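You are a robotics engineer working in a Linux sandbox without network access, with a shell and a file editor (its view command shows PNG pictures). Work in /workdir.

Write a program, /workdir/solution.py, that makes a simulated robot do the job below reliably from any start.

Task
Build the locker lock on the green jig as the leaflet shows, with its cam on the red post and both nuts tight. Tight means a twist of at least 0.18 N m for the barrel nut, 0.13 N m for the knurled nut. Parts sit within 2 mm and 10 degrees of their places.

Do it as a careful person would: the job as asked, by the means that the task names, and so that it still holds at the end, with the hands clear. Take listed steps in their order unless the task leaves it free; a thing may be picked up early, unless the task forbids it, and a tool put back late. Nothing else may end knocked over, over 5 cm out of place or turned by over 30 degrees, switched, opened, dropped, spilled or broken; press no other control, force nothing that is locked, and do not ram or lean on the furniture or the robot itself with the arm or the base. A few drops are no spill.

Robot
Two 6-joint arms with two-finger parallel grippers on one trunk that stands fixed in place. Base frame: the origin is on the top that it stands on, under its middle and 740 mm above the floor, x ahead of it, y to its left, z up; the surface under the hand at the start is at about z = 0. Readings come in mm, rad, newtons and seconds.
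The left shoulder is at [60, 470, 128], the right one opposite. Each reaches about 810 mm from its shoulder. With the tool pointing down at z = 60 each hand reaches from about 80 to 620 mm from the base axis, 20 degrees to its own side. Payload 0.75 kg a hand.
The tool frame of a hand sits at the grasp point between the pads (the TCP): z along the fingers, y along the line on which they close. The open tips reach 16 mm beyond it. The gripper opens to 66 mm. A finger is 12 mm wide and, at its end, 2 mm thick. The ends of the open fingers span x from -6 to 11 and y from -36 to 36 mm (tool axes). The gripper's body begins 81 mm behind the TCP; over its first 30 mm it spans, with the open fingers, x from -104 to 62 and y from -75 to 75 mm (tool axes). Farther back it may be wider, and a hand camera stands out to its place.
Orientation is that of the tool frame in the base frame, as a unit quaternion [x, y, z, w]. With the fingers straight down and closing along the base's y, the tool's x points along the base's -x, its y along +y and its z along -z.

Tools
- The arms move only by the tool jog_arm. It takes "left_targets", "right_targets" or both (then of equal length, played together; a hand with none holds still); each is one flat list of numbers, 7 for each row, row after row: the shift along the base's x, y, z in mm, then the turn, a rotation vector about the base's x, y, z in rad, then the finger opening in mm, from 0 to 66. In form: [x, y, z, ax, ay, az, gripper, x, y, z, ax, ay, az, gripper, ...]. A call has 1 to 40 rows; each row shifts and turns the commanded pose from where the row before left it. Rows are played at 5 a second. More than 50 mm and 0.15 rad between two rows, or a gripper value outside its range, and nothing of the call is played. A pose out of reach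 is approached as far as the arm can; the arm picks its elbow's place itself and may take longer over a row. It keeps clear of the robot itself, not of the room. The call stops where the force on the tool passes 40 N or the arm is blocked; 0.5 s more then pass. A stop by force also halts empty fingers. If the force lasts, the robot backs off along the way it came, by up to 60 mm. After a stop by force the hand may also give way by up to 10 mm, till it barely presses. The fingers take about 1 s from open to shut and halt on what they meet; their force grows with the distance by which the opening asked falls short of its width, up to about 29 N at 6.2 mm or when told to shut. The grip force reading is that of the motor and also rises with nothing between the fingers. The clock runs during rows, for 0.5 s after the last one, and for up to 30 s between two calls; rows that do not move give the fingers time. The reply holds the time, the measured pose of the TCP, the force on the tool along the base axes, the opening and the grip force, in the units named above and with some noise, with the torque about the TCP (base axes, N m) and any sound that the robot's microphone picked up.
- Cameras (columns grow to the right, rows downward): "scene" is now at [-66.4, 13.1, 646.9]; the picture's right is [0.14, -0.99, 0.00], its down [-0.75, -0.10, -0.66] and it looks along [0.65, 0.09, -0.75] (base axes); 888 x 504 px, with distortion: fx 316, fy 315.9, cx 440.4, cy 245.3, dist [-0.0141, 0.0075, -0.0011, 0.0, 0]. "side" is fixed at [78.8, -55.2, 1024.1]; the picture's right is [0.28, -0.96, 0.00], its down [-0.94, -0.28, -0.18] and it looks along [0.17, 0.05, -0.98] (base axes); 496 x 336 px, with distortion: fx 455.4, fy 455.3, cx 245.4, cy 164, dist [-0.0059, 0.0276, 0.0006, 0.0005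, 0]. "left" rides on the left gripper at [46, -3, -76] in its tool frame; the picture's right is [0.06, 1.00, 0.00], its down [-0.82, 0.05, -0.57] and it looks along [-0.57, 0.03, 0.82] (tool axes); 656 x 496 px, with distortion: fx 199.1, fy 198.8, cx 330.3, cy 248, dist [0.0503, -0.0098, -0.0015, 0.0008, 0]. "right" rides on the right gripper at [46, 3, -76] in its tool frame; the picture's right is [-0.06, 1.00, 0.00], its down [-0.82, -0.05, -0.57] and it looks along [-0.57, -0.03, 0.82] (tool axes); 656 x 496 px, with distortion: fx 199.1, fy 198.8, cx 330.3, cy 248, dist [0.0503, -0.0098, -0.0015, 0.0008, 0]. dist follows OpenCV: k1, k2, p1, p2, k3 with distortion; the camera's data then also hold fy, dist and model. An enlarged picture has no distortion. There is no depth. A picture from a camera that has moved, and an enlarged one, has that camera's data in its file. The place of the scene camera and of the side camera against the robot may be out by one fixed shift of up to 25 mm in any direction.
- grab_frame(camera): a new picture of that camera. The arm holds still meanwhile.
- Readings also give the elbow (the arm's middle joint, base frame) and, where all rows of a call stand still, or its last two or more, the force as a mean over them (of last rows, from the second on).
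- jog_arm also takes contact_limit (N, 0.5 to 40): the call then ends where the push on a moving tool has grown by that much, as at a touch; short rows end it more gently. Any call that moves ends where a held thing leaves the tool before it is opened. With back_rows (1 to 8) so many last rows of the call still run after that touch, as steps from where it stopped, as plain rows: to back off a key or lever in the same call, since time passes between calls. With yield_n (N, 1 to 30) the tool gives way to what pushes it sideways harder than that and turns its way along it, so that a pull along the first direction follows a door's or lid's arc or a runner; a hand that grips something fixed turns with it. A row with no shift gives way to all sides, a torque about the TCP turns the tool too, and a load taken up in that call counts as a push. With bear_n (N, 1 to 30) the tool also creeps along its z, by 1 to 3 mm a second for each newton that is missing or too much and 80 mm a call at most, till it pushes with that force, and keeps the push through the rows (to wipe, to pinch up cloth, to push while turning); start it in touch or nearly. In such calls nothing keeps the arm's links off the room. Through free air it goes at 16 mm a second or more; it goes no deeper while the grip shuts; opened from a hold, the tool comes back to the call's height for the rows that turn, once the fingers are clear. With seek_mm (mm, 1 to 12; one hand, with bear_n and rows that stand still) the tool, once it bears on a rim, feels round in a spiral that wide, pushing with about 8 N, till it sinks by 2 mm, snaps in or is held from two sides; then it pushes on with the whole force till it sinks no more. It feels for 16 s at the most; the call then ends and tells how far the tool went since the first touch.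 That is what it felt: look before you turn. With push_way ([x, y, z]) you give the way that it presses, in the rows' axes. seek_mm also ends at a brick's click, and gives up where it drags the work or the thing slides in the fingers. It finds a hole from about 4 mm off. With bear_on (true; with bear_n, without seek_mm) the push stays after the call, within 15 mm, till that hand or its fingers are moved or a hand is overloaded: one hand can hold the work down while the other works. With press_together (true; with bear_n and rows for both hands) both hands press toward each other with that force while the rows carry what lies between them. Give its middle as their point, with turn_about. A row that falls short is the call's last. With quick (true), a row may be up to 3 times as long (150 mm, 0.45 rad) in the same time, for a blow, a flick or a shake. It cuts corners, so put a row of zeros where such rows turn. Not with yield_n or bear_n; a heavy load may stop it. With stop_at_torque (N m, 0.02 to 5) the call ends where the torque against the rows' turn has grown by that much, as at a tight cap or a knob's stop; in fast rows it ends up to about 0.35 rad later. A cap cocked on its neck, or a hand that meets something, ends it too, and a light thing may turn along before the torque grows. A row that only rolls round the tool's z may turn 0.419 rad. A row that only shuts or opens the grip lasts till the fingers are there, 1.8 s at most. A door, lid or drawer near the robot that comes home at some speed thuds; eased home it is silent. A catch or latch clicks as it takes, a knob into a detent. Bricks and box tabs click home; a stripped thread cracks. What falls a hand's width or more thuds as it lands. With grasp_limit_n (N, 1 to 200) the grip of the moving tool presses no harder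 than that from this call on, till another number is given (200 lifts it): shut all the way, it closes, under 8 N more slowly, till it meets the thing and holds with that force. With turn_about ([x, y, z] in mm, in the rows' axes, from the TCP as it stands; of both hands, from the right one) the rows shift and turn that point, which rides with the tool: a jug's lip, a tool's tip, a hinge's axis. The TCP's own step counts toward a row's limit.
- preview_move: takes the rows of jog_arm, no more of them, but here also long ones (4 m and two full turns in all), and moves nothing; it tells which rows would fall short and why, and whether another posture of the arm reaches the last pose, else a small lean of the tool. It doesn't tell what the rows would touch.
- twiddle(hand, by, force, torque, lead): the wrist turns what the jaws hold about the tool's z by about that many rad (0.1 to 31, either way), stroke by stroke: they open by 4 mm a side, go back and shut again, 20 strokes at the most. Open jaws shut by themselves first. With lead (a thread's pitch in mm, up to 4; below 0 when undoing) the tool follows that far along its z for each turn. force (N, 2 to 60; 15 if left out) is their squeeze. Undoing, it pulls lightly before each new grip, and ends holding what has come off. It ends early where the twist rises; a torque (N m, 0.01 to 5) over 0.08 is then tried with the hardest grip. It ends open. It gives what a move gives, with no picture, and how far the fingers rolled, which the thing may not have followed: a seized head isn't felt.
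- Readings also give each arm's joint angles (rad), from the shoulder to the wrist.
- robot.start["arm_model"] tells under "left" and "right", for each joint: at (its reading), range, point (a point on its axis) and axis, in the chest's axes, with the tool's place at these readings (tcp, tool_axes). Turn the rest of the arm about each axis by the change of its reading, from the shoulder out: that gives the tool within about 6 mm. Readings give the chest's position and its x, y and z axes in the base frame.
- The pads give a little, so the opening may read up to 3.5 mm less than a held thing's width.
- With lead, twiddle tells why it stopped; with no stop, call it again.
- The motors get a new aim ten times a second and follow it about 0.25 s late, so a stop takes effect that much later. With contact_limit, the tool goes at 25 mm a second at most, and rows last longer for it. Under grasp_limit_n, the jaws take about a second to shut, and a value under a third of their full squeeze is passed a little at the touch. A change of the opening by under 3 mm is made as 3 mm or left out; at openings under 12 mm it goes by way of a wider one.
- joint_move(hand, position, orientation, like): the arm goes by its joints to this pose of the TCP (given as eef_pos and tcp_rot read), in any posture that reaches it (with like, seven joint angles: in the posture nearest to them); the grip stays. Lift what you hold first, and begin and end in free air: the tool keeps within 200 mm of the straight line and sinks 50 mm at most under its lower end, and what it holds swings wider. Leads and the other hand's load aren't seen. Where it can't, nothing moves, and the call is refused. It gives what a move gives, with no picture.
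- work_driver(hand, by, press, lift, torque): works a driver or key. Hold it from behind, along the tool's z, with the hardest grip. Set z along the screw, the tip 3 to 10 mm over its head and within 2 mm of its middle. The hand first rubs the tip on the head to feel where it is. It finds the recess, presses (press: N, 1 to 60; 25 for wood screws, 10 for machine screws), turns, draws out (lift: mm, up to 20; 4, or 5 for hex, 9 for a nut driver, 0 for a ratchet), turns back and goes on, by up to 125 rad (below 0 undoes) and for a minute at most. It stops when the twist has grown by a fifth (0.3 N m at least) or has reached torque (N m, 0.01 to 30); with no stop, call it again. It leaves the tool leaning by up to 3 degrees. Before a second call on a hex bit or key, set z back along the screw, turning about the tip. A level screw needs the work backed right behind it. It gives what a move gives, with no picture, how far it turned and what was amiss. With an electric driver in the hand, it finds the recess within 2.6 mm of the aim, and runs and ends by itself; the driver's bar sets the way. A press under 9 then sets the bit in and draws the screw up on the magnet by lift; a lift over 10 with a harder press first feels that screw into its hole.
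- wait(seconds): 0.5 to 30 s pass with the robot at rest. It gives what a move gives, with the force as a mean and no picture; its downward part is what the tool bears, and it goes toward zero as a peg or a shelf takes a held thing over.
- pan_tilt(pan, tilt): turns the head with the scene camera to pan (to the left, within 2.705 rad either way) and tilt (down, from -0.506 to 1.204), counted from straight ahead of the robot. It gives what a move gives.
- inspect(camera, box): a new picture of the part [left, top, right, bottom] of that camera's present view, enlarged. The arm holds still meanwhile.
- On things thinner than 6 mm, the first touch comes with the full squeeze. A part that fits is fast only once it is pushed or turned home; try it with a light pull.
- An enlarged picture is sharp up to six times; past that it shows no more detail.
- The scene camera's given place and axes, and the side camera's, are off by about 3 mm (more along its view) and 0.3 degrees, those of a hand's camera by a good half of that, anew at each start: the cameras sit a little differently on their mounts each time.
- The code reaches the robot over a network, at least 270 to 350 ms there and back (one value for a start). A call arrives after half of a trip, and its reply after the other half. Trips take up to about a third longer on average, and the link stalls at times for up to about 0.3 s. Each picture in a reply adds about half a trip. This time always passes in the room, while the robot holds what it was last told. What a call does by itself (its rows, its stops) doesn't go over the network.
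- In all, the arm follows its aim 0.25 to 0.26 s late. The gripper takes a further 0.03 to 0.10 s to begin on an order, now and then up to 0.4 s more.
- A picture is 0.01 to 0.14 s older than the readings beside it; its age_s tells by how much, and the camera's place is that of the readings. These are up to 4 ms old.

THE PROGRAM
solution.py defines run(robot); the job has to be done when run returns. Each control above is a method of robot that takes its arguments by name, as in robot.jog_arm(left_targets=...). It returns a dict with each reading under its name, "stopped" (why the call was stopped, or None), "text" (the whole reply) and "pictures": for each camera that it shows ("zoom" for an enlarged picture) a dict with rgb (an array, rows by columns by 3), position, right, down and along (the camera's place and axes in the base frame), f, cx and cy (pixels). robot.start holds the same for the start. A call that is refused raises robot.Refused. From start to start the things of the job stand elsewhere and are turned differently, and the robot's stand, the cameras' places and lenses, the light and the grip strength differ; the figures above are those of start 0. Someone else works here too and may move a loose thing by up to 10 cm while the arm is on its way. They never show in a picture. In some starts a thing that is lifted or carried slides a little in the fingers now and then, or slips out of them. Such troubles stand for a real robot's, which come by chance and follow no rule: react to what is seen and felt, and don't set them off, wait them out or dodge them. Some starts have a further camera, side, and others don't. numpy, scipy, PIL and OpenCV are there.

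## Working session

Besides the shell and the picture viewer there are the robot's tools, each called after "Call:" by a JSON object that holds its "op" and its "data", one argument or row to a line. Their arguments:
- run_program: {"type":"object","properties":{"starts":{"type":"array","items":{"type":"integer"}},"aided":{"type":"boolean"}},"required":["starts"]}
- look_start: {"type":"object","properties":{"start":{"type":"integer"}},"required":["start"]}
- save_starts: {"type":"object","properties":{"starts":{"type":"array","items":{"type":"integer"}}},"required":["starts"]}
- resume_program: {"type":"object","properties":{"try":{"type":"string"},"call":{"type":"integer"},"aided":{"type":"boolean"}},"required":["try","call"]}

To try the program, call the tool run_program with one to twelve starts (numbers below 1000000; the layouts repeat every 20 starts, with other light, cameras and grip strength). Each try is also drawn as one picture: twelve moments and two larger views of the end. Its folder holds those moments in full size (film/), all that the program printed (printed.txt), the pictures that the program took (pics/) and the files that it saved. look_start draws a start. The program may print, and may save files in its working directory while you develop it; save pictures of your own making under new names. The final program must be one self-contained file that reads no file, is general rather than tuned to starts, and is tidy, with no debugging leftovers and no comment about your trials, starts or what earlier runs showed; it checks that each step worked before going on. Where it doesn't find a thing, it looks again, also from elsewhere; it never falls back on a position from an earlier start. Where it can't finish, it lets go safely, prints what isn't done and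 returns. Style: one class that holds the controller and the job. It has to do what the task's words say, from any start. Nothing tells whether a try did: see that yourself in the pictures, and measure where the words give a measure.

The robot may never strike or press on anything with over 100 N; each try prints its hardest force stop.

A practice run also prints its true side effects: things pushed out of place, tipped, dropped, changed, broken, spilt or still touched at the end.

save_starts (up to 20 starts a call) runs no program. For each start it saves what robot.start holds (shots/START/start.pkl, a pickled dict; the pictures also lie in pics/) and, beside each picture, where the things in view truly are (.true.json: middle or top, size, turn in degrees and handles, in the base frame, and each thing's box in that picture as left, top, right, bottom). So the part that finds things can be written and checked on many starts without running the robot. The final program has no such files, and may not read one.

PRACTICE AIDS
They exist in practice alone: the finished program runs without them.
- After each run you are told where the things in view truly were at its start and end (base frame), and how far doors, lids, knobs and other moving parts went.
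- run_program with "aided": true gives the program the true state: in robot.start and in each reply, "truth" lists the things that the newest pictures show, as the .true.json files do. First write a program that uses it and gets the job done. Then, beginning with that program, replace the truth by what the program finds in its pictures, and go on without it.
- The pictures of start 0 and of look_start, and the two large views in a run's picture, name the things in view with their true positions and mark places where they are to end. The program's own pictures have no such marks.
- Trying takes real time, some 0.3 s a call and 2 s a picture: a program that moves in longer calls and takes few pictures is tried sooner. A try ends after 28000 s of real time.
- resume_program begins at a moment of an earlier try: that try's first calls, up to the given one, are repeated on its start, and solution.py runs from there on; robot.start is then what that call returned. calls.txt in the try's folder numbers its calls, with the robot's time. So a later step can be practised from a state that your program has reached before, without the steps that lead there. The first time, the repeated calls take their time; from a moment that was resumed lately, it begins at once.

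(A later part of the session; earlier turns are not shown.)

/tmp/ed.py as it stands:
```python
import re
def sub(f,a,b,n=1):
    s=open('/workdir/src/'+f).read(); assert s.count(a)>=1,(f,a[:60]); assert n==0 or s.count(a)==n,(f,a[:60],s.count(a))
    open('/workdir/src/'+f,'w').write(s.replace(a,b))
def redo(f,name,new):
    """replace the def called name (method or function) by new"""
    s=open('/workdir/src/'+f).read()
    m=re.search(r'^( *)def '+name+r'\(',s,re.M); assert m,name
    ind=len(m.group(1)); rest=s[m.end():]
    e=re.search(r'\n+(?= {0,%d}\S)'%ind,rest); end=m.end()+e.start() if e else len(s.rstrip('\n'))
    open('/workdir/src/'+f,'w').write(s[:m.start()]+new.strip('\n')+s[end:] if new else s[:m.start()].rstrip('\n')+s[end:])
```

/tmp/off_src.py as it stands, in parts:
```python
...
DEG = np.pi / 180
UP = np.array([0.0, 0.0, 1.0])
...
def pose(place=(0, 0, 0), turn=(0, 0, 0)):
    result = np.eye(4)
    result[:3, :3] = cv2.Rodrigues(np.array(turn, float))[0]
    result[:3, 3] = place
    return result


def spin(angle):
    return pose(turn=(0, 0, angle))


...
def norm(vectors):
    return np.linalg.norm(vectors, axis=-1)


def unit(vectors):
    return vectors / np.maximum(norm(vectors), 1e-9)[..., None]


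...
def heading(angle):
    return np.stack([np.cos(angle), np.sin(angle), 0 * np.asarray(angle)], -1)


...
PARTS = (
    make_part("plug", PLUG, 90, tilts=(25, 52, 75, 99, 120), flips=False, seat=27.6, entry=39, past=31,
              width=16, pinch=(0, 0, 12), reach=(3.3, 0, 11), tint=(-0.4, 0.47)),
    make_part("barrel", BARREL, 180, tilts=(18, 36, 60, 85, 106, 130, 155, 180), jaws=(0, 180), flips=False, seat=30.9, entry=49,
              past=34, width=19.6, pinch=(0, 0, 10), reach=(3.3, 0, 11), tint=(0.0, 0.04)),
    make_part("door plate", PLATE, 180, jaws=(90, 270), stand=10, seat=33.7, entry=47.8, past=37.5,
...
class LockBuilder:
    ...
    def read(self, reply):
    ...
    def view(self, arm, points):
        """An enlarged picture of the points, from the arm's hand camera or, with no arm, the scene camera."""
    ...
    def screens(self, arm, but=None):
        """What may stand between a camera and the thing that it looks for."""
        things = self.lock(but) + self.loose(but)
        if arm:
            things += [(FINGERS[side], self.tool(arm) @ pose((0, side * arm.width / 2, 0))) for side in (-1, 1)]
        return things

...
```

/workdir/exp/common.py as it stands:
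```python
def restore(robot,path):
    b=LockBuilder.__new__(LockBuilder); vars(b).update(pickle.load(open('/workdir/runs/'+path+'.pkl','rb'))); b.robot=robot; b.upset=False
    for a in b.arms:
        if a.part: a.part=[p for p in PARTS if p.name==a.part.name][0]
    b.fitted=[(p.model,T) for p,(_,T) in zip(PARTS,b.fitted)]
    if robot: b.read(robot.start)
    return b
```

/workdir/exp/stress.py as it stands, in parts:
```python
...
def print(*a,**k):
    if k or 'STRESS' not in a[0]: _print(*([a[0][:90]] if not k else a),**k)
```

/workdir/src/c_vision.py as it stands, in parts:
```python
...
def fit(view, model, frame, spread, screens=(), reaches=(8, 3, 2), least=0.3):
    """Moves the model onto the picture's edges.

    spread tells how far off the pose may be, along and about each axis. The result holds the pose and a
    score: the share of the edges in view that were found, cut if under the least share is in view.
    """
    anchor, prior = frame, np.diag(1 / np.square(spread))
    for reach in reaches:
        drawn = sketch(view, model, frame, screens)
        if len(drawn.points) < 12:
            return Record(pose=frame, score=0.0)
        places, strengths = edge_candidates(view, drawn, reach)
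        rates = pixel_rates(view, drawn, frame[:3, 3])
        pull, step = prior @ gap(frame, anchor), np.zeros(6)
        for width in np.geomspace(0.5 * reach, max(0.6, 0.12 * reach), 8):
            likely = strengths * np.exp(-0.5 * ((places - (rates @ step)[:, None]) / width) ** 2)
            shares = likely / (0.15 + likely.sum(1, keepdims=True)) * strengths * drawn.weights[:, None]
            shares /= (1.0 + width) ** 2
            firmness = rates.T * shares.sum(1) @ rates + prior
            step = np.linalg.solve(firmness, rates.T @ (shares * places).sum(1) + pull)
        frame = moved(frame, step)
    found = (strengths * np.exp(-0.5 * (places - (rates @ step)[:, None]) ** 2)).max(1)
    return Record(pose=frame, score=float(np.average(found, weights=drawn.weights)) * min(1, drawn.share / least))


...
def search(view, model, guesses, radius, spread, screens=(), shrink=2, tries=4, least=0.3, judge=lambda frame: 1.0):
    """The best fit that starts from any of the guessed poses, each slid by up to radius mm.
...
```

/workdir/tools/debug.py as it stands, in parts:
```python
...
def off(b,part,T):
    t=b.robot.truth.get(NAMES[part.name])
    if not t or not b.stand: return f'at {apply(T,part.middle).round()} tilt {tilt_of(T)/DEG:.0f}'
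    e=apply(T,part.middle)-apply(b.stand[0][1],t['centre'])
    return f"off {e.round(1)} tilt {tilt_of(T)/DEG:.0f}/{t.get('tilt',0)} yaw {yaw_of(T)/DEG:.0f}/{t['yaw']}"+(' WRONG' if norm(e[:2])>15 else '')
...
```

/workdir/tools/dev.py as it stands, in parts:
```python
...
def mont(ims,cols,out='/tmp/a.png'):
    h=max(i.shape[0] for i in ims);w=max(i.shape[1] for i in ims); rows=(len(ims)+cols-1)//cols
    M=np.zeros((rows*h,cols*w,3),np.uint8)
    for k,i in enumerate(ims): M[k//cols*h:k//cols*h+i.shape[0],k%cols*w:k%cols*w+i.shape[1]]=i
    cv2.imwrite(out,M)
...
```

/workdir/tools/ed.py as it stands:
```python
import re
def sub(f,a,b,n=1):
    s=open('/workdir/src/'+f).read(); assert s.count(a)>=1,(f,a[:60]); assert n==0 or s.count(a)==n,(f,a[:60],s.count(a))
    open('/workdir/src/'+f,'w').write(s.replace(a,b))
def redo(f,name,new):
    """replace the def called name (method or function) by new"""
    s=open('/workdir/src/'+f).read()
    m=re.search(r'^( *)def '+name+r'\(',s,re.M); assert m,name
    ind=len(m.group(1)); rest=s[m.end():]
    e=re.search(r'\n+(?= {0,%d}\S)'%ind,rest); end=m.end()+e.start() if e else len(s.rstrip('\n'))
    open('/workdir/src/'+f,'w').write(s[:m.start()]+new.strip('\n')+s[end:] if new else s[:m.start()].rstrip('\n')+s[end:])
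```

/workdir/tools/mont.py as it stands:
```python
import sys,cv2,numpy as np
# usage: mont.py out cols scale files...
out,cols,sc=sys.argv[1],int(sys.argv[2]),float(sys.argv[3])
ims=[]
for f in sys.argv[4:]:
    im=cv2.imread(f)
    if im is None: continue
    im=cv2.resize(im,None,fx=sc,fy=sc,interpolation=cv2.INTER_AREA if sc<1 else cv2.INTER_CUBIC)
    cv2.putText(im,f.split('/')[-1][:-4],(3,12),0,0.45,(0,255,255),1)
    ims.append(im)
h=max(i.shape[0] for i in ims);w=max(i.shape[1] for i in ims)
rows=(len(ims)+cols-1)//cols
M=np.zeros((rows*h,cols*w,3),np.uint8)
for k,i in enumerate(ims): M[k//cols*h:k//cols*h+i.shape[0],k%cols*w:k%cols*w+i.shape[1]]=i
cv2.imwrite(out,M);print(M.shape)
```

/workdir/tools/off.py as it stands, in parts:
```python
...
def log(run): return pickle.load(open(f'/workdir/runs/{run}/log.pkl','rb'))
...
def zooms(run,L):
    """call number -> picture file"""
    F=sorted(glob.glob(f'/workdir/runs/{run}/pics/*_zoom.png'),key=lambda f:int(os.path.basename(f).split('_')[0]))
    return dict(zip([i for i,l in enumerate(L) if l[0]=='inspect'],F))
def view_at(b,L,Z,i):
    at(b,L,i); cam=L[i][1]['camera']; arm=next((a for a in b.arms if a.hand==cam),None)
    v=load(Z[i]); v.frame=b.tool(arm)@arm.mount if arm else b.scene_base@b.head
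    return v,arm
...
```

View /tmp/m.jpg

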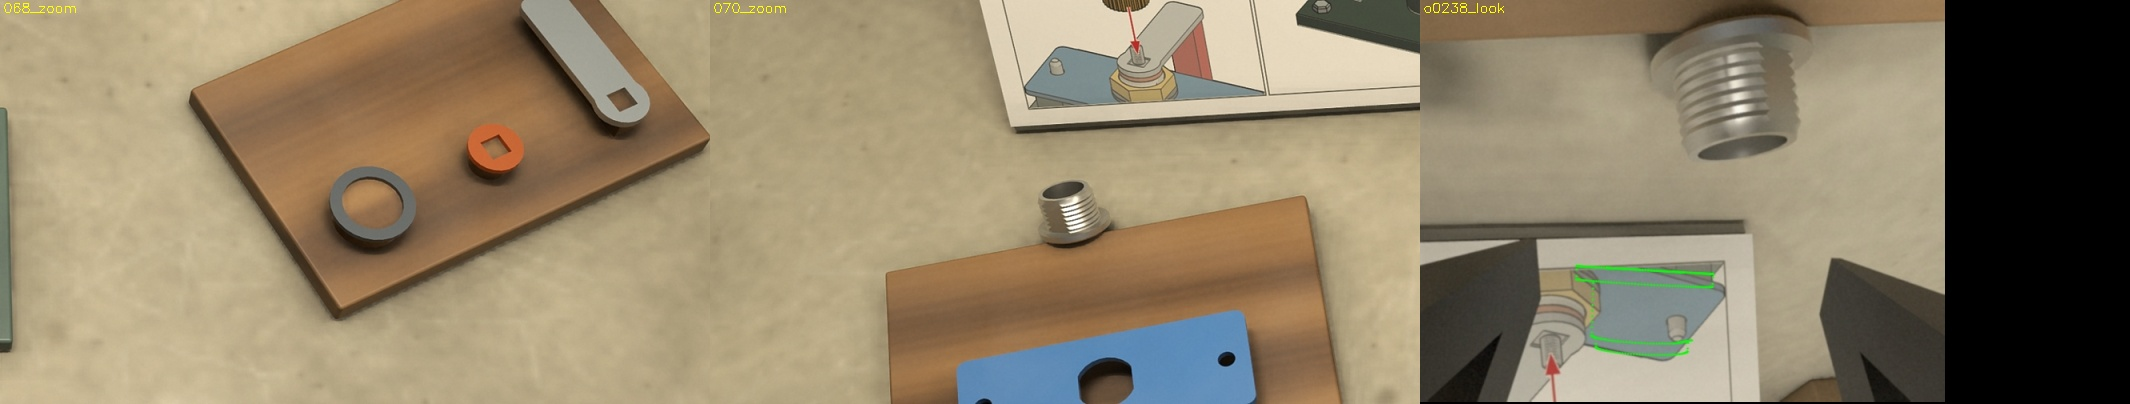

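```bash
ls /workdir/tools /workdir/exp; ls /tmp/*.py /tmp/*.pkl 2>/dev/null | head -50; cat /workdir/exp/common.py; df -h /workdir | tail -1; cd /workdir; tools/g 026_start25 553 925 | grep -v "PREVIEW\|found \|DUMP\|tighten\|wiggle\|gripped" | cut -c1-170
```

```text
/workdir/exp:
common.py
e1.py
e2.py
e3.py
e4.py
e5.py
e6.py
prev.py
stress.py

/workdir/tools:
__pycache__
build.py
cal_jig.py
cal_parts.py
debug.py
dev.py
drags.py
ed.py
explore.py
f
g
last
mont.py
off.py
spy.py
t1.py
t2.py
t3.py
t4.py
t5.py
t6.py
t7.py
/tmp/c.py
/tmp/e.py
/tmp/e1.py
/tmp/e2.py
/tmp/e3.py
/tmp/ed.py
/tmp/hyst.pkl
/tmp/mounts.pkl
/tmp/obs.pkl
/tmp/off_src.py
/tmp/sl.py
/tmp/t.py
/tmp/t2.py
/tmp/t3.py
/tmp/t4.py
def restore(robot,path):
    b=LockBuilder.__new__(LockBuilder); vars(b).update(pickle.load(open('/workdir/runs/'+path+'.pkl','rb'))); b.robot=robot; b.upset=False
    for a in b.arms:
        if a.part: a.part=[p for p in PARTS if p.name==a.part.name][0]
    b.fitted=[(p.model,T) for p,(_,T) in zip(PARTS,b.fitted)]
    if robot: b.read(robot.start)
    return b
/dev/vda        252G  8.0G   74G  10% /
[553] STRESS DROP cam [0.85 -0.8 68.4] yaw 0.2 lean [-0.1 0.3]
[555] TROUBLE STRESS cam
[560] search lock cam 0.40 0.0 [-0.0 0.1 49.1] yaw 91.7 lean [0. 0.] off [-27.2 112.9 48.8] tilt 0/180 yaw 92/88.0 WRONG
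[562] search lock cam 0.55 0.0 [0.4 0.3 51.1] yaw -0.4 lean [-7.6 -20.9] off [-3.9 89.2 53.6] tilt 23/180 yaw -0/88.0 WRONG
[564] search lock drive washer 0.75 0.8 [0.7 0.1 48.7] yaw 0.6 lean [0. -0.] off [-3. 1. -0.2] tilt 0/180 yaw 1/90.0
[573] plan cam right 11.41 open 25.1 pitch 0.0 tool [19.6 -89.1 14.1] yaw -2.4 lean [0.1 -0.] 
[576] look cam 0.78 like 0.9 rest 0.2 [1.9 -89.1 0.2] yaw -2.3 lean [-0.1 0.] [-0.4 -0.7 0.1] off [-2. 0.1 -0.1] tilt 0/180 yaw -2/88.0
[576] plan cam right 9.61 open 28.1 pitch 0.0 tool [19.1 -89.8 14.3] yaw -2.3 lean [-0.1 0.] 
[578] again cam 0.79 [2.0 -89.0 0.2] yaw -2.3 lean [-0.1 0.] [0.1 0.0 0.0 -0.0 -0.0 0.]
[583] width 17.90 [-0.2 -0.6 2.1 -0.2 -0.0 0.2]
[585] again cam 0.79 [2.1 -87.9 37.9] yaw -2.7 lean [-0.5 0.2] [0. 0.3 -0.1 -0.0 -0.3 -0.4]
[587] lock 0.75 [0.4 0.3 27.5] yaw -179.7 lean [-0.1 -0.]
[589] again cam 0.78 [0.6 -0.2 69.0] yaw 0.2 lean [0.2 1.] [-0.0 -0.0 0.1 -0.8 0.2 0.0]
[606] again cam 0.75 [0.3 0.3 50.8] yaw 0.7 lean [-0.2 -0.2] [0.0 -0.0 0.0 0.5 0.0 0.2]
[606] inserted cam [0.32 0.3 50.8] yaw 0.7 lean [-0.2 -0.2]
[609] again cam 0.76 [0.7 0.7 50.7] yaw 0.7 lean [-0.2 -1.1] [0.4 0.4 -0.1 0.9 0.0 0.]
[609] RELEASED cam [0.72 0.7 50.7] yaw 0.7 lean [-0.2 -1.1] off [-2.3 1.2 0.4] tilt 1/180 yaw 1/91.0
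[615] plan knurled nut left 25.71 open 35.8 pitch 58.0 tool [-15.6 208.9 42.9] yaw -83.1 lean [12.5 14.8] 
[619] look knurled nut 0.40 like 0.2 rest -1.1 [-12.6 221.7 26.9] yaw 0.2 lean [0.3 -50.8] [5.4 23.9 -2.4] off [160.1 326.4 24.] tilt 62/0 yaw 0/-150.0 WRONG
[619] TROUBLE the knurled nut is not where it was
[641] plan knurled nut right 0.80 open 35.8 pitch 0.0 tool [-173.0 -110.0 18.5] yaw 60.0 lean [-0. -0.1] 
[645] look knurled nut 0.64 like 0.9 rest -1.5 [-172.0 -111.0 -1.5] yaw -0.0 lean [-0. 0.] [1. -1.0 -1.5] off [0.7 -2.5 -2.1] tilt 0/0 yaw -0/-150.0
[650] plan knurled nut right 0.01 open 35.8 pitch 0.0 tool [-172.0 -111.0 16.9] yaw 60.0 lean [-0. 0.] 
[652] again knurled nut 0.54 [-171.8 -111.0 -0.8] yaw 0.0 lean [-0. 0.1] [0.1 0.0 0.7 -0.0 0.0 0.0]
[656] width 20.90 [-0.7 0.1 -1.0 -0.7 -0.8 0.1]
[658] again knurled nut 0.48 [-172.4 -111.1 38.8] yaw 0.0 lean [0.6 -0.2] [-0.4 -0.3 0.6 0.2 0.5 -0.]
[669] STRESS DROP knurled nut [-159.95 -135.0 95.3] yaw 9.4 lean [0.9 -1.1]
[671] TROUBLE STRESS knurled nut
[678] search lock knurled nut 0.44 0.1 [0.1 0.0 47.1] yaw 0.1 lean [0.1 -0.1] off [178.9 108.5 40.6] tilt 0/90 yaw 0/-112.0 WRONG
[680] search lock knurled nut 0.54 0.0 [-0.1 -0.6 48.6] yaw 0.5 lean [4.5 -5.5] off [179. 107.4 42.] tilt 7/90 yaw 0/-112.0 WRONG
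[682] search lock cam 0.69 0.9 [0.6 0.4 51.0] yaw 0.7 lean [-0. -0.] off [-2.4 0.9 0.6] tilt 0/180 yaw 1/91.0
[690] plan knurled nut right 24.87 open 35.8 pitch 40.0 tool [-167.7 -114.8 17.3] yaw 157.9 lean [40.5 -16.5] 
[695] look knurled nut 0.70 like 0.9 rest -0.7 [-184. -109.8 10.1] yaw 13.6 lean [53. -21.8] [-0.2 -1.5 -0.7] off [-1.2 -3.1 -0.8] tilt 90/90 yaw 14/-112.0
[696] plan knurled nut right 23.52 open 35.8 pitch 40.0 tool [-168.0 -116.4 16.5] yaw 157.6 lean [40.4 -16.7] 
[698] again knurled nut 0.61 [-183.7 -109.9 10.8] yaw 13.7 lean [53. -21.8] [0.2 -0.1 0.6 -0.0 -0.1 0.0]
[702] width 20.50 [0.4 -0.0 -0.4 -0.3 -1.1 -0.0]
[704] again knurled nut 0.58 [-183.7 -110.7 49.3] yaw 14.1 lean [53. -21.6] [0.1 -0.1 -0.2 0.0 0.0 -0.4]
[707] setdown 1.69 [-164.0 -121.9 16.3] yaw -150.0 lean [-32.6 -18.8] part [-157.9 -118.4 0.0] yaw 65.9 lean [0.1 -0.1]
[719] again knurled nut 0.65 [-158.1 -118.2 -1.5] yaw 66.1 lean [0.1 0.1] [0.3 -0.2 -1. -0.4 0.3 0.]
[721] plan knurled nut right 0.24 open 35.8 pitch 0.0 tool [-158.1 -118.2 16.9] yaw 66.1 lean [0.1 0.1] 
[729] look knurled nut 0.64 like 1.0 rest -1.3 [-159.4 -116.8 -1.3] yaw -0.0 lean [-0. 0.] [-1.2 1.4 0.1] off [0.3 -2.1 -1.9] tilt 0/180 yaw -0/-19.0
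[734] plan knurled nut right 0.18 open 35.8 pitch 0.0 tool [-159.4 -116.8 17.1] yaw 60.0 lean [-0. 0.] 
[736] again knurled nut 0.57 [-159.3 -117.0 -0.6] yaw -0.0 lean [-0. 0.1] [0.1 -0.2 0.7 -0.0 0. -0.]
[740] width 20.50 [-0.8 1.0 -1.1 -0.6 -0.7 0.1]
[742] again knurled nut 0.51 [-158.8 -118.2 38.0] yaw 0.1 lean [0.4 0.4] [-0.6 -0.6 0.0 -0.2 0.5 -0.]
[753] lock 0.71 [0.1 -0.1 26.8] yaw -179.7 lean [0. -0.1]
[755] again knurled nut 0.47 [1.4 -0.0 68.6] yaw -0.0 lean [0. 0.] [0.1 0.0 0.2 -0.0 -0.1 -150.3]
[763] again knurled nut 0.48 [1.0 0.3 54.0] yaw 150.4 lean [-0.7 -0.2] [0.2 0.1 0.3 0.8 -0.2 0.0]
[763] inserted knurled nut [1.05 0.3 54.0] yaw 150.4 lean [-0.7 -0.2]
[769] stroke -1.64 False 2.7 [0.1 0.4 69.9] yaw -79.6 lean [-0.3 -0.1] w 20.3 0.0 1.5 [-156.0, 85.0, -99.0, 82.0, 79.0]
[773] again knurled nut 0.53 [0.2 0.7 53.7] yaw -139.8 lean [0. -0.7] [0.2 0.7 0.2 0.7 0.0 0.]
[778] stroke -3.45 False 2.7 [0.6 0.6 73.1] yaw -79.8 lean [-0.6 0.3] w 20.3 0.0 1.3 [-95.0, 85.0, -99.0, 81.0, 78.0]
[781] again knurled nut 0.51 [0.6 0.1 53.6] yaw -80.4 lean [-0.8 -0.4] [0.6 0.1 0.1 0.3 -0.7 -0.]
[784] stroke -3.89 False 2.7 [0.6 0.4 72.9] yaw -79.6 lean [-0.8 0.3] w 20.3 0.0 4.1 [-32.0, 85.0, -99.0, 82.0, 79.0]
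[787] again knurled nut 0.51 [1.1 0.2 53.8] yaw -20.2 lean [-0.3 -1.5] [1.1 0.2 0.3 1.5 -0.2 0.0]
[792] stroke -2.77 False 2.7 [0.7 1.1 72.5] yaw -80.1 lean [0.1 0.] w 20.3 0.0 1.8 [29.0, 85.0, -99.0, 83.0, 80.0]
[795] again knurled nut 0.49 [1.0 0.4 53.8] yaw 38.6 lean [-0.5 -1.1] [1.0 0.4 0.3 1.0 -0.5 -0.]
[799] stroke -2.85 False 2.7 [0.1 0.8 71.9] yaw -79.8 lean [-0.1 0.4] w 20.3 0.0 6.6 [86.0, 85.0, -99.0, 82.0, 79.0]
[802] again knurled nut 0.49 [0.3 -0.0 53.9] yaw -0.0 lean [-0. -0.1] [0.3 -0.0 0.4 0.1 0.0 -98.4]
[806] stroke -1.95 False 2.8 [0.4 0.5 72.3] yaw -79.9 lean [-0.6 0.9] w 20.5 0.0 3.9 [147.0, 85.0, -98.0, 83.0, 80.0]
[809] again knurled nut 0.54 [0.4 0.5 53.6] yaw 59.2 lean [-0.4 -0.9] [0.4 0.5 0.1 0.9 -0.3 0.]
[812] stroke -4.03 False 2.8 [0.5 1.0 72.3] yaw -79.9 lean [-0.8 0.9] w 20.3 0.0 7.3 [-153.0, 85.0, -98.0, 82.0, 79.0]
[815] again knurled nut 0.55 [1.1 0.4 53.9] yaw 118.7 lean [-0.1 -0.7] [1.1 0.4 0.4 0.6 -0.1 0.]
[821] stroke -2.54 False 2.7 [0.6 1.7 72.2] yaw -80.0 lean [-0. 0.5] w 20.3 -0.0 1.6 [-91.0, 85.0, -98.0, 83.0, 80.0]
[824] again knurled nut 0.51 [0.2 0.3 53.6] yaw 0.0 lean [-0.1 -0.1] [0.2 0.3 0.1 0.0 0.1 -177.9]
[829] stroke -4.06 False 2.8 [0.7 0.4 71.6] yaw -80.1 lean [-0.3 0.5] w 20.5 -0.0 9.4 [-31.0, 85.0, -98.0, 82.0, 78.0]
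[832] again knurled nut 0.50 [0.6 0.6 53.8] yaw 59.3 lean [-0.5 -0.5] [0.6 0.6 0.3 0.5 -0.4 0.]
[835] stroke -2.84 False 2.8 [0.8 0.8 72.1] yaw -80.3 lean [-0.6 0.4] w 20.5 0.0 2.0 [31.0, 85.0, -98.0, 83.0, 79.0]
[838] again knurled nut 0.53 [1.2 0.5 54.1] yaw 119.3 lean [-0.4 -1.4] [1.2 0.5 0.6 1.3 -0.4 0.]
[843] stroke -1.02 False 2.7 [0.8 0.8 72.0] yaw -79.5 lean [-0.7 0.4] w 20.5 0.0 6.3 [92.0, 85.0, -98.0, 83.0, 79.0]
[846] again knurled nut 0.53 [1.2 0.4 54.1] yaw 179.5 lean [-0.3 -1.3] [1.2 0.4 0.6 1.3 -0.3 0.]
[849] stroke -1.18 False 2.7 [0.6 0.9 72.2] yaw -79.7 lean [-0.8 0.4] w 20.7 0.0 5.5 [154.0, 85.0, -98.0, 83.0, 79.0]
[852] again knurled nut 0.51 [1.1 0.2 53.7] yaw -121.2 lean [-0.5 -0.8] [1.1 0.2 0.2 0.7 -0.4 0.]
[857] stroke -3.57 False 2.7 [0.8 0.9 72.7] yaw -80.2 lean [0.1 0.4] w 20.5 0.0 2.4 [-149.0, 85.0, -98.0, 84.0, 80.0]
[860] again knurled nut 0.50 [0.3 -0.2 53.1] yaw -0.0 lean [-0. -0.] [0.3 -0.2 -0.3 -0.0 -0.0 61.8]
[864] stroke -7.16 False 2.7 [0.6 0.2 73.3] yaw -80.0 lean [-0.2 0.9] w 20.5 0.0 4.8 [-91.0, 85.0, -98.0, 83.0, 79.0]
[867] again knurled nut 0.52 [0.5 0.5 53.6] yaw 59.5 lean [-1. -0.6] [0.5 0.5 0.1 0.5 -0.9 -0.]
[871] stroke -4.14 False 2.7 [0.7 0.6 72.6] yaw -79.5 lean [-0.5 1.] w 20.5 0.0 6.9 [-30.0, 85.0, -98.0, 83.0, 78.0]
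[874] again knurled nut 0.54 [0.8 0.3 53.7] yaw 119.3 lean [-0.5 -0.8] [0.8 0.3 0.2 0.7 -0.4 -0.0]
[877] stroke -3.73 False 2.7 [0.8 1.2 72.7] yaw -79.3 lean [-0.6 1.] w 20.5 0.0 8.7 [32.0, 85.0, -98.0, 83.0, 79.0]
[880] again knurled nut 0.53 [1.2 0.3 53.8] yaw -179.8 lean [-0.4 -0.8] [1.2 0.3 0.3 0.7 -0.4 0.]
[885] stroke -2.94 False 2.7 [0.7 1.1 71.1] yaw -80.0 lean [-0.3 -0.4] w 20.3 0.0 4.0 [90.0, 85.0, -98.0, 84.0, 78.0]
[889] again knurled nut 0.53 [1.1 0.2 53.4] yaw -120.6 lean [-1. -1.1] [1.1 0.2 -0.0 1.0 -0.9 0.]
[894] stroke -5.12 False 2.7 [0.7 0.8 73.0] yaw -79.7 lean [-0.4 0.5] w 20.5 0.0 9.3 [150.0, 85.0, -98.0, 83.0, 78.0]
[897] again knurled nut 0.52 [0.7 0.7 54.0] yaw -61.0 lean [-0.6 -0.8] [0.7 0.7 0.5 0.7 -0.5 -0.]
[901] stroke -1.85 False 2.7 [0.4 0.9 71.6] yaw -79.9 lean [-0.3 0.9] w 20.7 0.0 1.7 [-147.0, 85.0, -98.0, 83.0, 79.0]
[904] again knurled nut 0.49 [0.9 0.2 53.9] yaw -1.7 lean [-0.5 -0.8] [0.9 0.2 0.4 0.7 -0.4 -0.]
[909] stroke -2.29 False 2.7 [0.7 0.5 72.0] yaw -79.9 lean [-0.2 0.1] w 20.7 0.1 7.6 [-85.0, 84.0, -98.0, 82.0, 77.0]
[912] again knurled nut 0.51 [1.2 0.2 53.6] yaw 57.9 lean [-0.5 -1.1] [1.2 0.2 0.1 1.0 -0.5 -0.0]
[917] stroke -4.35 False 2.8 [1.0 0.3 72.4] yaw -80.3 lean [-0.5 0.2] w 20.9 0.0 2.1 [-19.0, 85.0, -98.0, 83.0, 79.0]
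[918] TROUBLE the knurled nut does not get tight
[923] search lock knurled nut 0.59 1.0 [1.5 0.3 52.7] yaw -0.0 lean [0. -0.] off [-2.1 1.2 -0.8] tilt 0/180 yaw -0/-18.0
```

```bash
cd /workdir; grep -E "RELEASED (barrel nut|knurled nut)" runs/02[1-6]_*/debug.txt | grep -v "tilt [0-9]*/[0-9] " | cut -c1-170; echo; grep -E "look (barrel nut|knurled nut).*tilt [0-9]+/1[78][0-9]" runs/02[1-6]_*/debug.txt | cut -c1-70; echo;  grep -hE "inserted (barrel nut|knurled nut)" runs/02[1-6]_*/debug.txt | sed -E 's/.*inserted (.*nut) \[ *\S+ +\S+ +([0-9]+).*/\1 \2/' | sort | uniq -c;  grep -E "inserted knurled nut \[ *\S+ +\S+ +5[0-7]|inserted barrel nut \[ *\S+ +\S+ +(3|4[0-4])" runs/02[1-6]_*/debug.txt | cut -c1-120; python - <<'E'
exec(open('/workdir/tools/off.py').read())
L=log('026_start25'); Z=zooms('026_start25',L)
os.system(f'python /workdir/tools/mont.py /tmp/m.jpg 3 0.8 '+' '.join(Z[i] for i in (645,652,695,729,736,763)))
E
```

```text
runs/026_start34/debug.txt:[380] RELEASED barrel nut [ 0.56  0.15 38.75] yaw 158.2 lean [-0.3  0.2] off [-3.6 -0.5  0.3] tilt 0/180 yaw 158/-22.0

runs/026_start25/debug.txt:[729] look knurled nut 0.64 like 1.00 rest 
runs/026_start34/debug.txt:[316] look barrel nut 0.91 like 0.96 rest 0

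     26 barrel nut 46
      2 barrel nut 47
      1 knurled nut 54
      5 knurled nut 58
     15 knurled nut 59
runs/026_start25/debug.txt:[763] inserted knurled nut [ 1.05  0.39 54.04] yaw 150.4 lean [-0.7 -0.2]
(804, 1575, 3)
```

View /tmp/m.jpg

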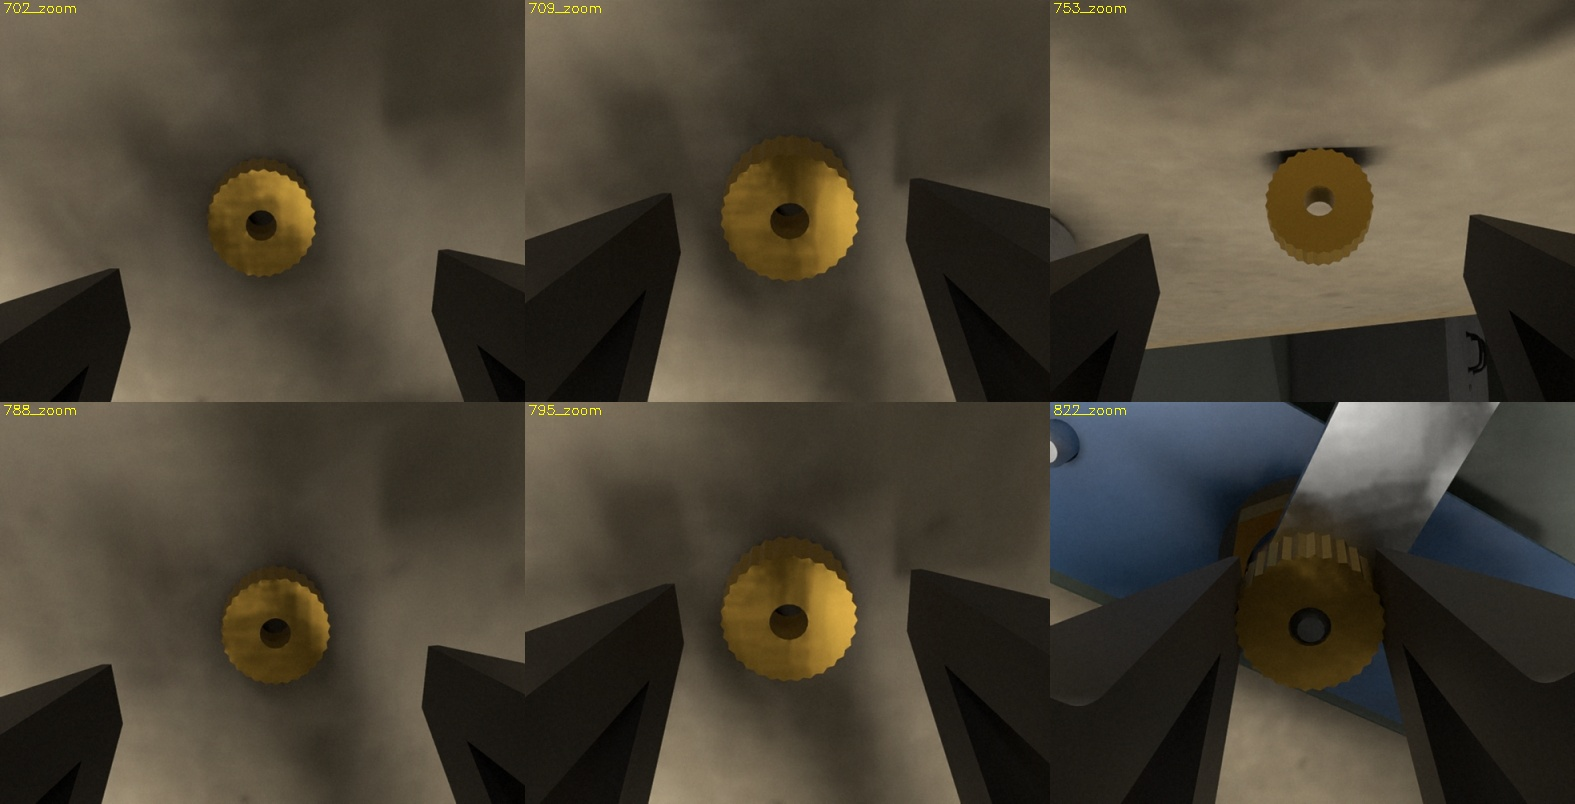

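```bash
cd /workdir; tools/g 026_start25 753 769 a | cut -c1-150; tools/g 026_start38 0 2000 a | grep -B9 "inserted knurled" | cut -c1-150; sed -n '762,766p' runs/026_start25/calls.txt | cut -c1-150; ls runs/026_start25/*.pkl; cat exp/e6.py | head -30
```

```text
[753] lock 0.71 [0.1 -0.1 26.8] yaw -179.7 lean [0. -0.1]
[754] glide 2 [1.24 -0.0 0.3 -0.0 0.0 0.3] [0. -1. 3. -1. 0. 3.]
[755] again knurled nut 0.47 [1.4 -0.0 68.6] yaw -0.0 lean [0. 0.] [0.1 0.0 0.2 -0.0 -0.1 -150.3]
[756] steer [3. 7. 0. 0. 0. 9.] [-1. 2. -3. -1. 3. 2.] [0.31 -0.1 -0.1 -0.5 0.1 -0.1]
[757] sink [1. 4. 0. 0. -2. 0.] [-0.12 -0.3 8.9 -0.8 0.2 -0.1] -0.50
[758] sink [0. -8. 20. 0. -28. 0.] [0.42 0.3 5.4 -0.3 -0.2 -0.1] -1.20
[759] sink [1. 4. 0. 0. 0. 0.] [-0.49 -0.6 3.0 -0.6 -0.2 0.1] -1.00
[760] sink [-1. 4. 0. 0. -5. 0.] [0.48 0.7 2.5 -0.3 -0.4 0.2] 4.70
[761] sink [1. 4. 0. 0. 2. 0.] [-0.06 -0.8 1.0 -0.8 -0.3 0.3] -0.50
[762] sink [0. 3. 0. 0. -5. 0.] [0.7 0.31 0.1 -0.6 -0.5 0.3] 1.90
[763] again knurled nut 0.48 [1.0 0.3 54.0] yaw 150.4 lean [-0.7 -0.2] [0.2 0.1 0.3 0.8 -0.2 0.0]
[763] inserted knurled nut [1.05 0.3 54.0] yaw 150.4 lean [-0.7 -0.2]
[769] stroke -1.64 False 2.7 [0.1 0.4 69.9] yaw -79.6 lean [-0.3 -0.1] w 20.3 0.0 1.5 [-156.0, 85.0, -99.0, 82.0, 79.0]
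[518] steer [0. -2. 0. 0. -2. 0.] [-0. 1. -6. 1. 5. -0.] [0.15 0.1 1.0 0.1 -0.0 0.1]
[519] steer [0. 2. 0. 0. 0. 0.] [-0. 8. -12. 1. 10. 0.] [0.09 0.2 -0.5 -0.2 0.2 0.1]
[520] sink [0. -6. 18. 0. -16. 0.] [-0.02 0.1 9.1 -0.2 0.2 0.1] 0.10
[521] sink [0. -5. 17. 0. -16. 0.] [0.19 0.4 8.7 -0.0 0.1 0.1] 1.70
[522] sink [0. 4. 0. 0. 1. 0.] [-0.52 -1.3 6.3 -0.4 0.3 0.1] -4.00
[523] sink [0. 4. 0. 0. -8. 0.] [0.08 -0.0 5.1 -0.3 0.2 0.1] 4.40
[524] sink [0. -7. 19. 0. -19. 0.] [-0.03 -0.2 5.1 0.3 0.0 0.2] 3.80
[525] sink [0. 5. 0. 0. -3. 0.] [0.28 -0.1 5.0 0.4 -0. 0.1] 8.50
[526] again knurled nut 0.55 [0.0 0.0 58.9] yaw -0.0 lean [-0. -0.] [0.2 0.0 0.4 -0.1 0.6 -150.1]
[526] inserted knurled nut [0.07 0.0 58.9] yaw 150.2 lean [-0. -0.]
762 1351.2 s jog_arm
763 1351.5 s inspect
764 1353.5 s preview_move
765 1353.8 s preview_move
766 1354.1 s preview_move
runs/026_start25/barrel.pkl
runs/026_start25/barrel_nut.pkl
runs/026_start25/cam.pkl
runs/026_start25/door_plate.pkl
runs/026_start25/drive_washer.pkl
runs/026_start25/knurled_nut.pkl
runs/026_start25/large_washer.pkl
runs/026_start25/log.pkl
runs/026_start25/plug.pkl
runs/026_start25/t1080.pkl
runs/026_start25/t118.pkl
runs/026_start25/t1241.pkl
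runs/026_start25/t1387.pkl
runs/026_start25/t1554.pkl
runs/026_start25/t396.pkl
runs/026_start25/t492.pkl
runs/026_start25/t555.pkl
runs/026_start25/t619.pkl
runs/026_start25/t671.pkl
runs/026_start25/t918.pkl
exec(open('/workdir/exp/common.py').read())
def job(robot):
    b=restore(robot,'015_start16/in4'); L,R=b.arms; N=PARTS[4]
    b.read(robot.start); b.check_grip(R); dbg(show(b.held(R)),R.joints)
    sgn=np.sign(forward(R.chain,R.joints)[1][3:,ROLL]@R.reading[:3,2]); dbg('sign',sgn)
    for k in range(12):
        r=roll_by(b,R,2.8-sgn*R.joints[ROLL],0.4 if k<4 else 0.15,stop_at_torque=0.08)
        if r['stopped']: break
        z=(b.tool(R)@rise(13.5))[2,3]-4
        b.set_jaws(R,42)
        roll_by(b,R,-5*np.pi/3)
        P=look_fitted(b,R,N,z+3)
        y=yaw_of(b.tool(R)@DOWN); y+=wrap(yaw_of(P)+30*DEG-y,60*DEG)
        b.steer(R,rise(P[2,3]+4.5+13.5)@spin(y)@DOWN)
        b.set_jaws(R,0,grasp_limit_n=12)
    b.set_jaws(R,0,grasp_limit_n=200)
    for k in range(40): roll_by(b,R,0.02 if k<25 else 0.05)
    b.set_jaws(R,42); P=look_fitted(b,R,N,41)
```

```bash
cd /workdir; python - <<'E'
exec(open('/workdir/tools/ed.py').read())
sub('c_vision.py','''    score: the share of the edges in view that were found, cut if under the least share is in view.
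''','''    score: the share of the edges in view that were found. It is cut if under the least share is in view,
    or if the edges of some direction are mostly missing.
''')
sub('c_vision.py','''    return Record(pose=frame, score=float(np.average(found, weights=drawn.weights)) * min(1, drawn.share / least))
''','''    score = np.average(found, weights=drawn.weights)
    facing = drawn.weights * (heading(np.arange(12) * np.pi / 12)[:, :2] @ drawn.across.T) ** 2
    weakest = ((facing @ found + score) / (facing.sum(1) + 1)).min()
    return Record(pose=frame, score=min(score, 0.5 * score + weakest) * min(1, drawn.share / least), raw=(score, weakest))
''')
E
cat > tools/cases.py <<'E'
"""exec after off.py: cases(pattern) yields logged look/again recognitions"""
import re
def cases(pattern,kinds='look|again'):
    for d in sorted(glob.glob('/workdir/runs/'+pattern)):
        run=os.path.basename(d); L=log(run); Z=zooms(run,L); b=None
        for l in open(d+'/debug.txt'):
            m=re.match(r'\[\d+\] DUMP (\S+)',l)
            if m: b=restore(None,run+'/'+m[1])
            m=re.match(r'\[(\d+)\] ('+kinds+r') ([a-z ]+) ([\d.]+) .*?\[(.*?)\] yaw (\S+) lean \[(.*?)\]',l)
            if not m or b is None: continue
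            part=next(p for p in PARTS if p.name==m[3]); i=int(m[1])
            if m[2]=='look':
                while L[i-1][0]=='inspect' and L[i-1][1]['camera']==L[i][1]['camera']: i-=1
            if i not in Z: continue
            lean=np.array(m[7].split(),float)*DEG; t=re.search(r' tilt (\d+)',l)
            tilt=np.arcsin(min(1,norm(lean)))
            if t and int(t[1])>60: tilt=int(t[1])*DEG
            elif tilt>1: continue
            T=pose(np.array(m[5].split(),float),np.cross(UP,unit(np.r_[lean,0]))*tilt)@spin(float(m[6])*DEG)
            v,arm=view_at(b,L,Z,i)
            yield Record(run=run,i=i,kind=m[2],part=part,score=float(m[4]),pose=T,view=v,arm=arm,b=b,wrong='WRONG' in l)
E
cat > /tmp/c.py <<'E'
exec(open('/workdir/tools/off.py').read()); exec(open('/workdir/tools/cases.py').read())
R={}
for c in cases('026_*'):
    f=fit(c.view,c.part.model,c.pose,(1,1,1,.05,.05,.05),c.b.screens(c.arm,c.part),(3,2))
    if not f.score: continue
    s,w=f.raw
    R.setdefault((c.part.name,c.wrong),[]).append(w/s)
    if w/s<.42 and c.score>.38 or c.wrong and c.score>.38: print(c.run,c.i,c.kind,c.part.name,c.score,'%.2f %.2f'%(s,w/s),c.wrong)
for k,v in R.items(): print(k,len(v),np.percentile(v,[0,5,50]))
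E
python /tmp/c.py
```

```text
026_start25 619 look knurled nut 0.4 0.48 0.99 True
026_start29 276 look barrel 0.56 0.56 0.20 True
026_start29 376 look barrel 0.63 0.63 0.40 False
026_start37 272 look barrel 0.69 0.68 0.35 TrueTraceback (most recent call last):
  File "/tmp/c.py", line 3, in <module>
    for c in cases('026_*'):
             ~~~~~^^^^^^^^^
  File "<string>", line 13, in cases
KeyError: 'camera'
```

```bash
cd /workdir; sed -i "s/L\[i-1\]\[1\]\['camera'\]==L\[i\]\[1\]\['camera'\]/L[i-1][1]['camera']==L[i][1].get('camera')/" tools/cases.py; sed -i 's/w\/s<.42/w\/s<.6/' /tmp/c.py; python /tmp/c.py
```

```text
026_start25 619 look knurled nut 0.4 0.48 0.99 True
026_start29 276 look barrel 0.56 0.56 0.20 True
026_start29 376 look barrel 0.63 0.63 0.40 False
026_start29 422 again barrel 0.51 0.20 0.45 False
026_start37 272 look barrel 0.69 0.68 0.35 True
('plug', False) 102 [0.86 0.9  0.95]
('barrel', False) 107 [0.4  0.87 0.96]
('door plate', False) 87 [0.89 0.91 0.97]
('large washer', False) 69 [0.88 0.92 0.96]
('barrel nut', False) 119 [0.9  0.94 0.98]
('drive washer', False) 169 [0.66 0.83 0.94]
('drive washer', True) 4 [0.42 0.42 0.46]
('cam', False) 47 [0.78 0.83 0.95]
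('knurled nut', False) 196 [0.75 0.93 0.97]
('knurled nut', True) 1 [0.99 0.99 0.99]
('barrel', True) 4 [0.2  0.22 0.34]
('plug', True) 1 [0.58 0.58 0.58]
('large washer', True) 3 [0.64 0.64 0.67]
```

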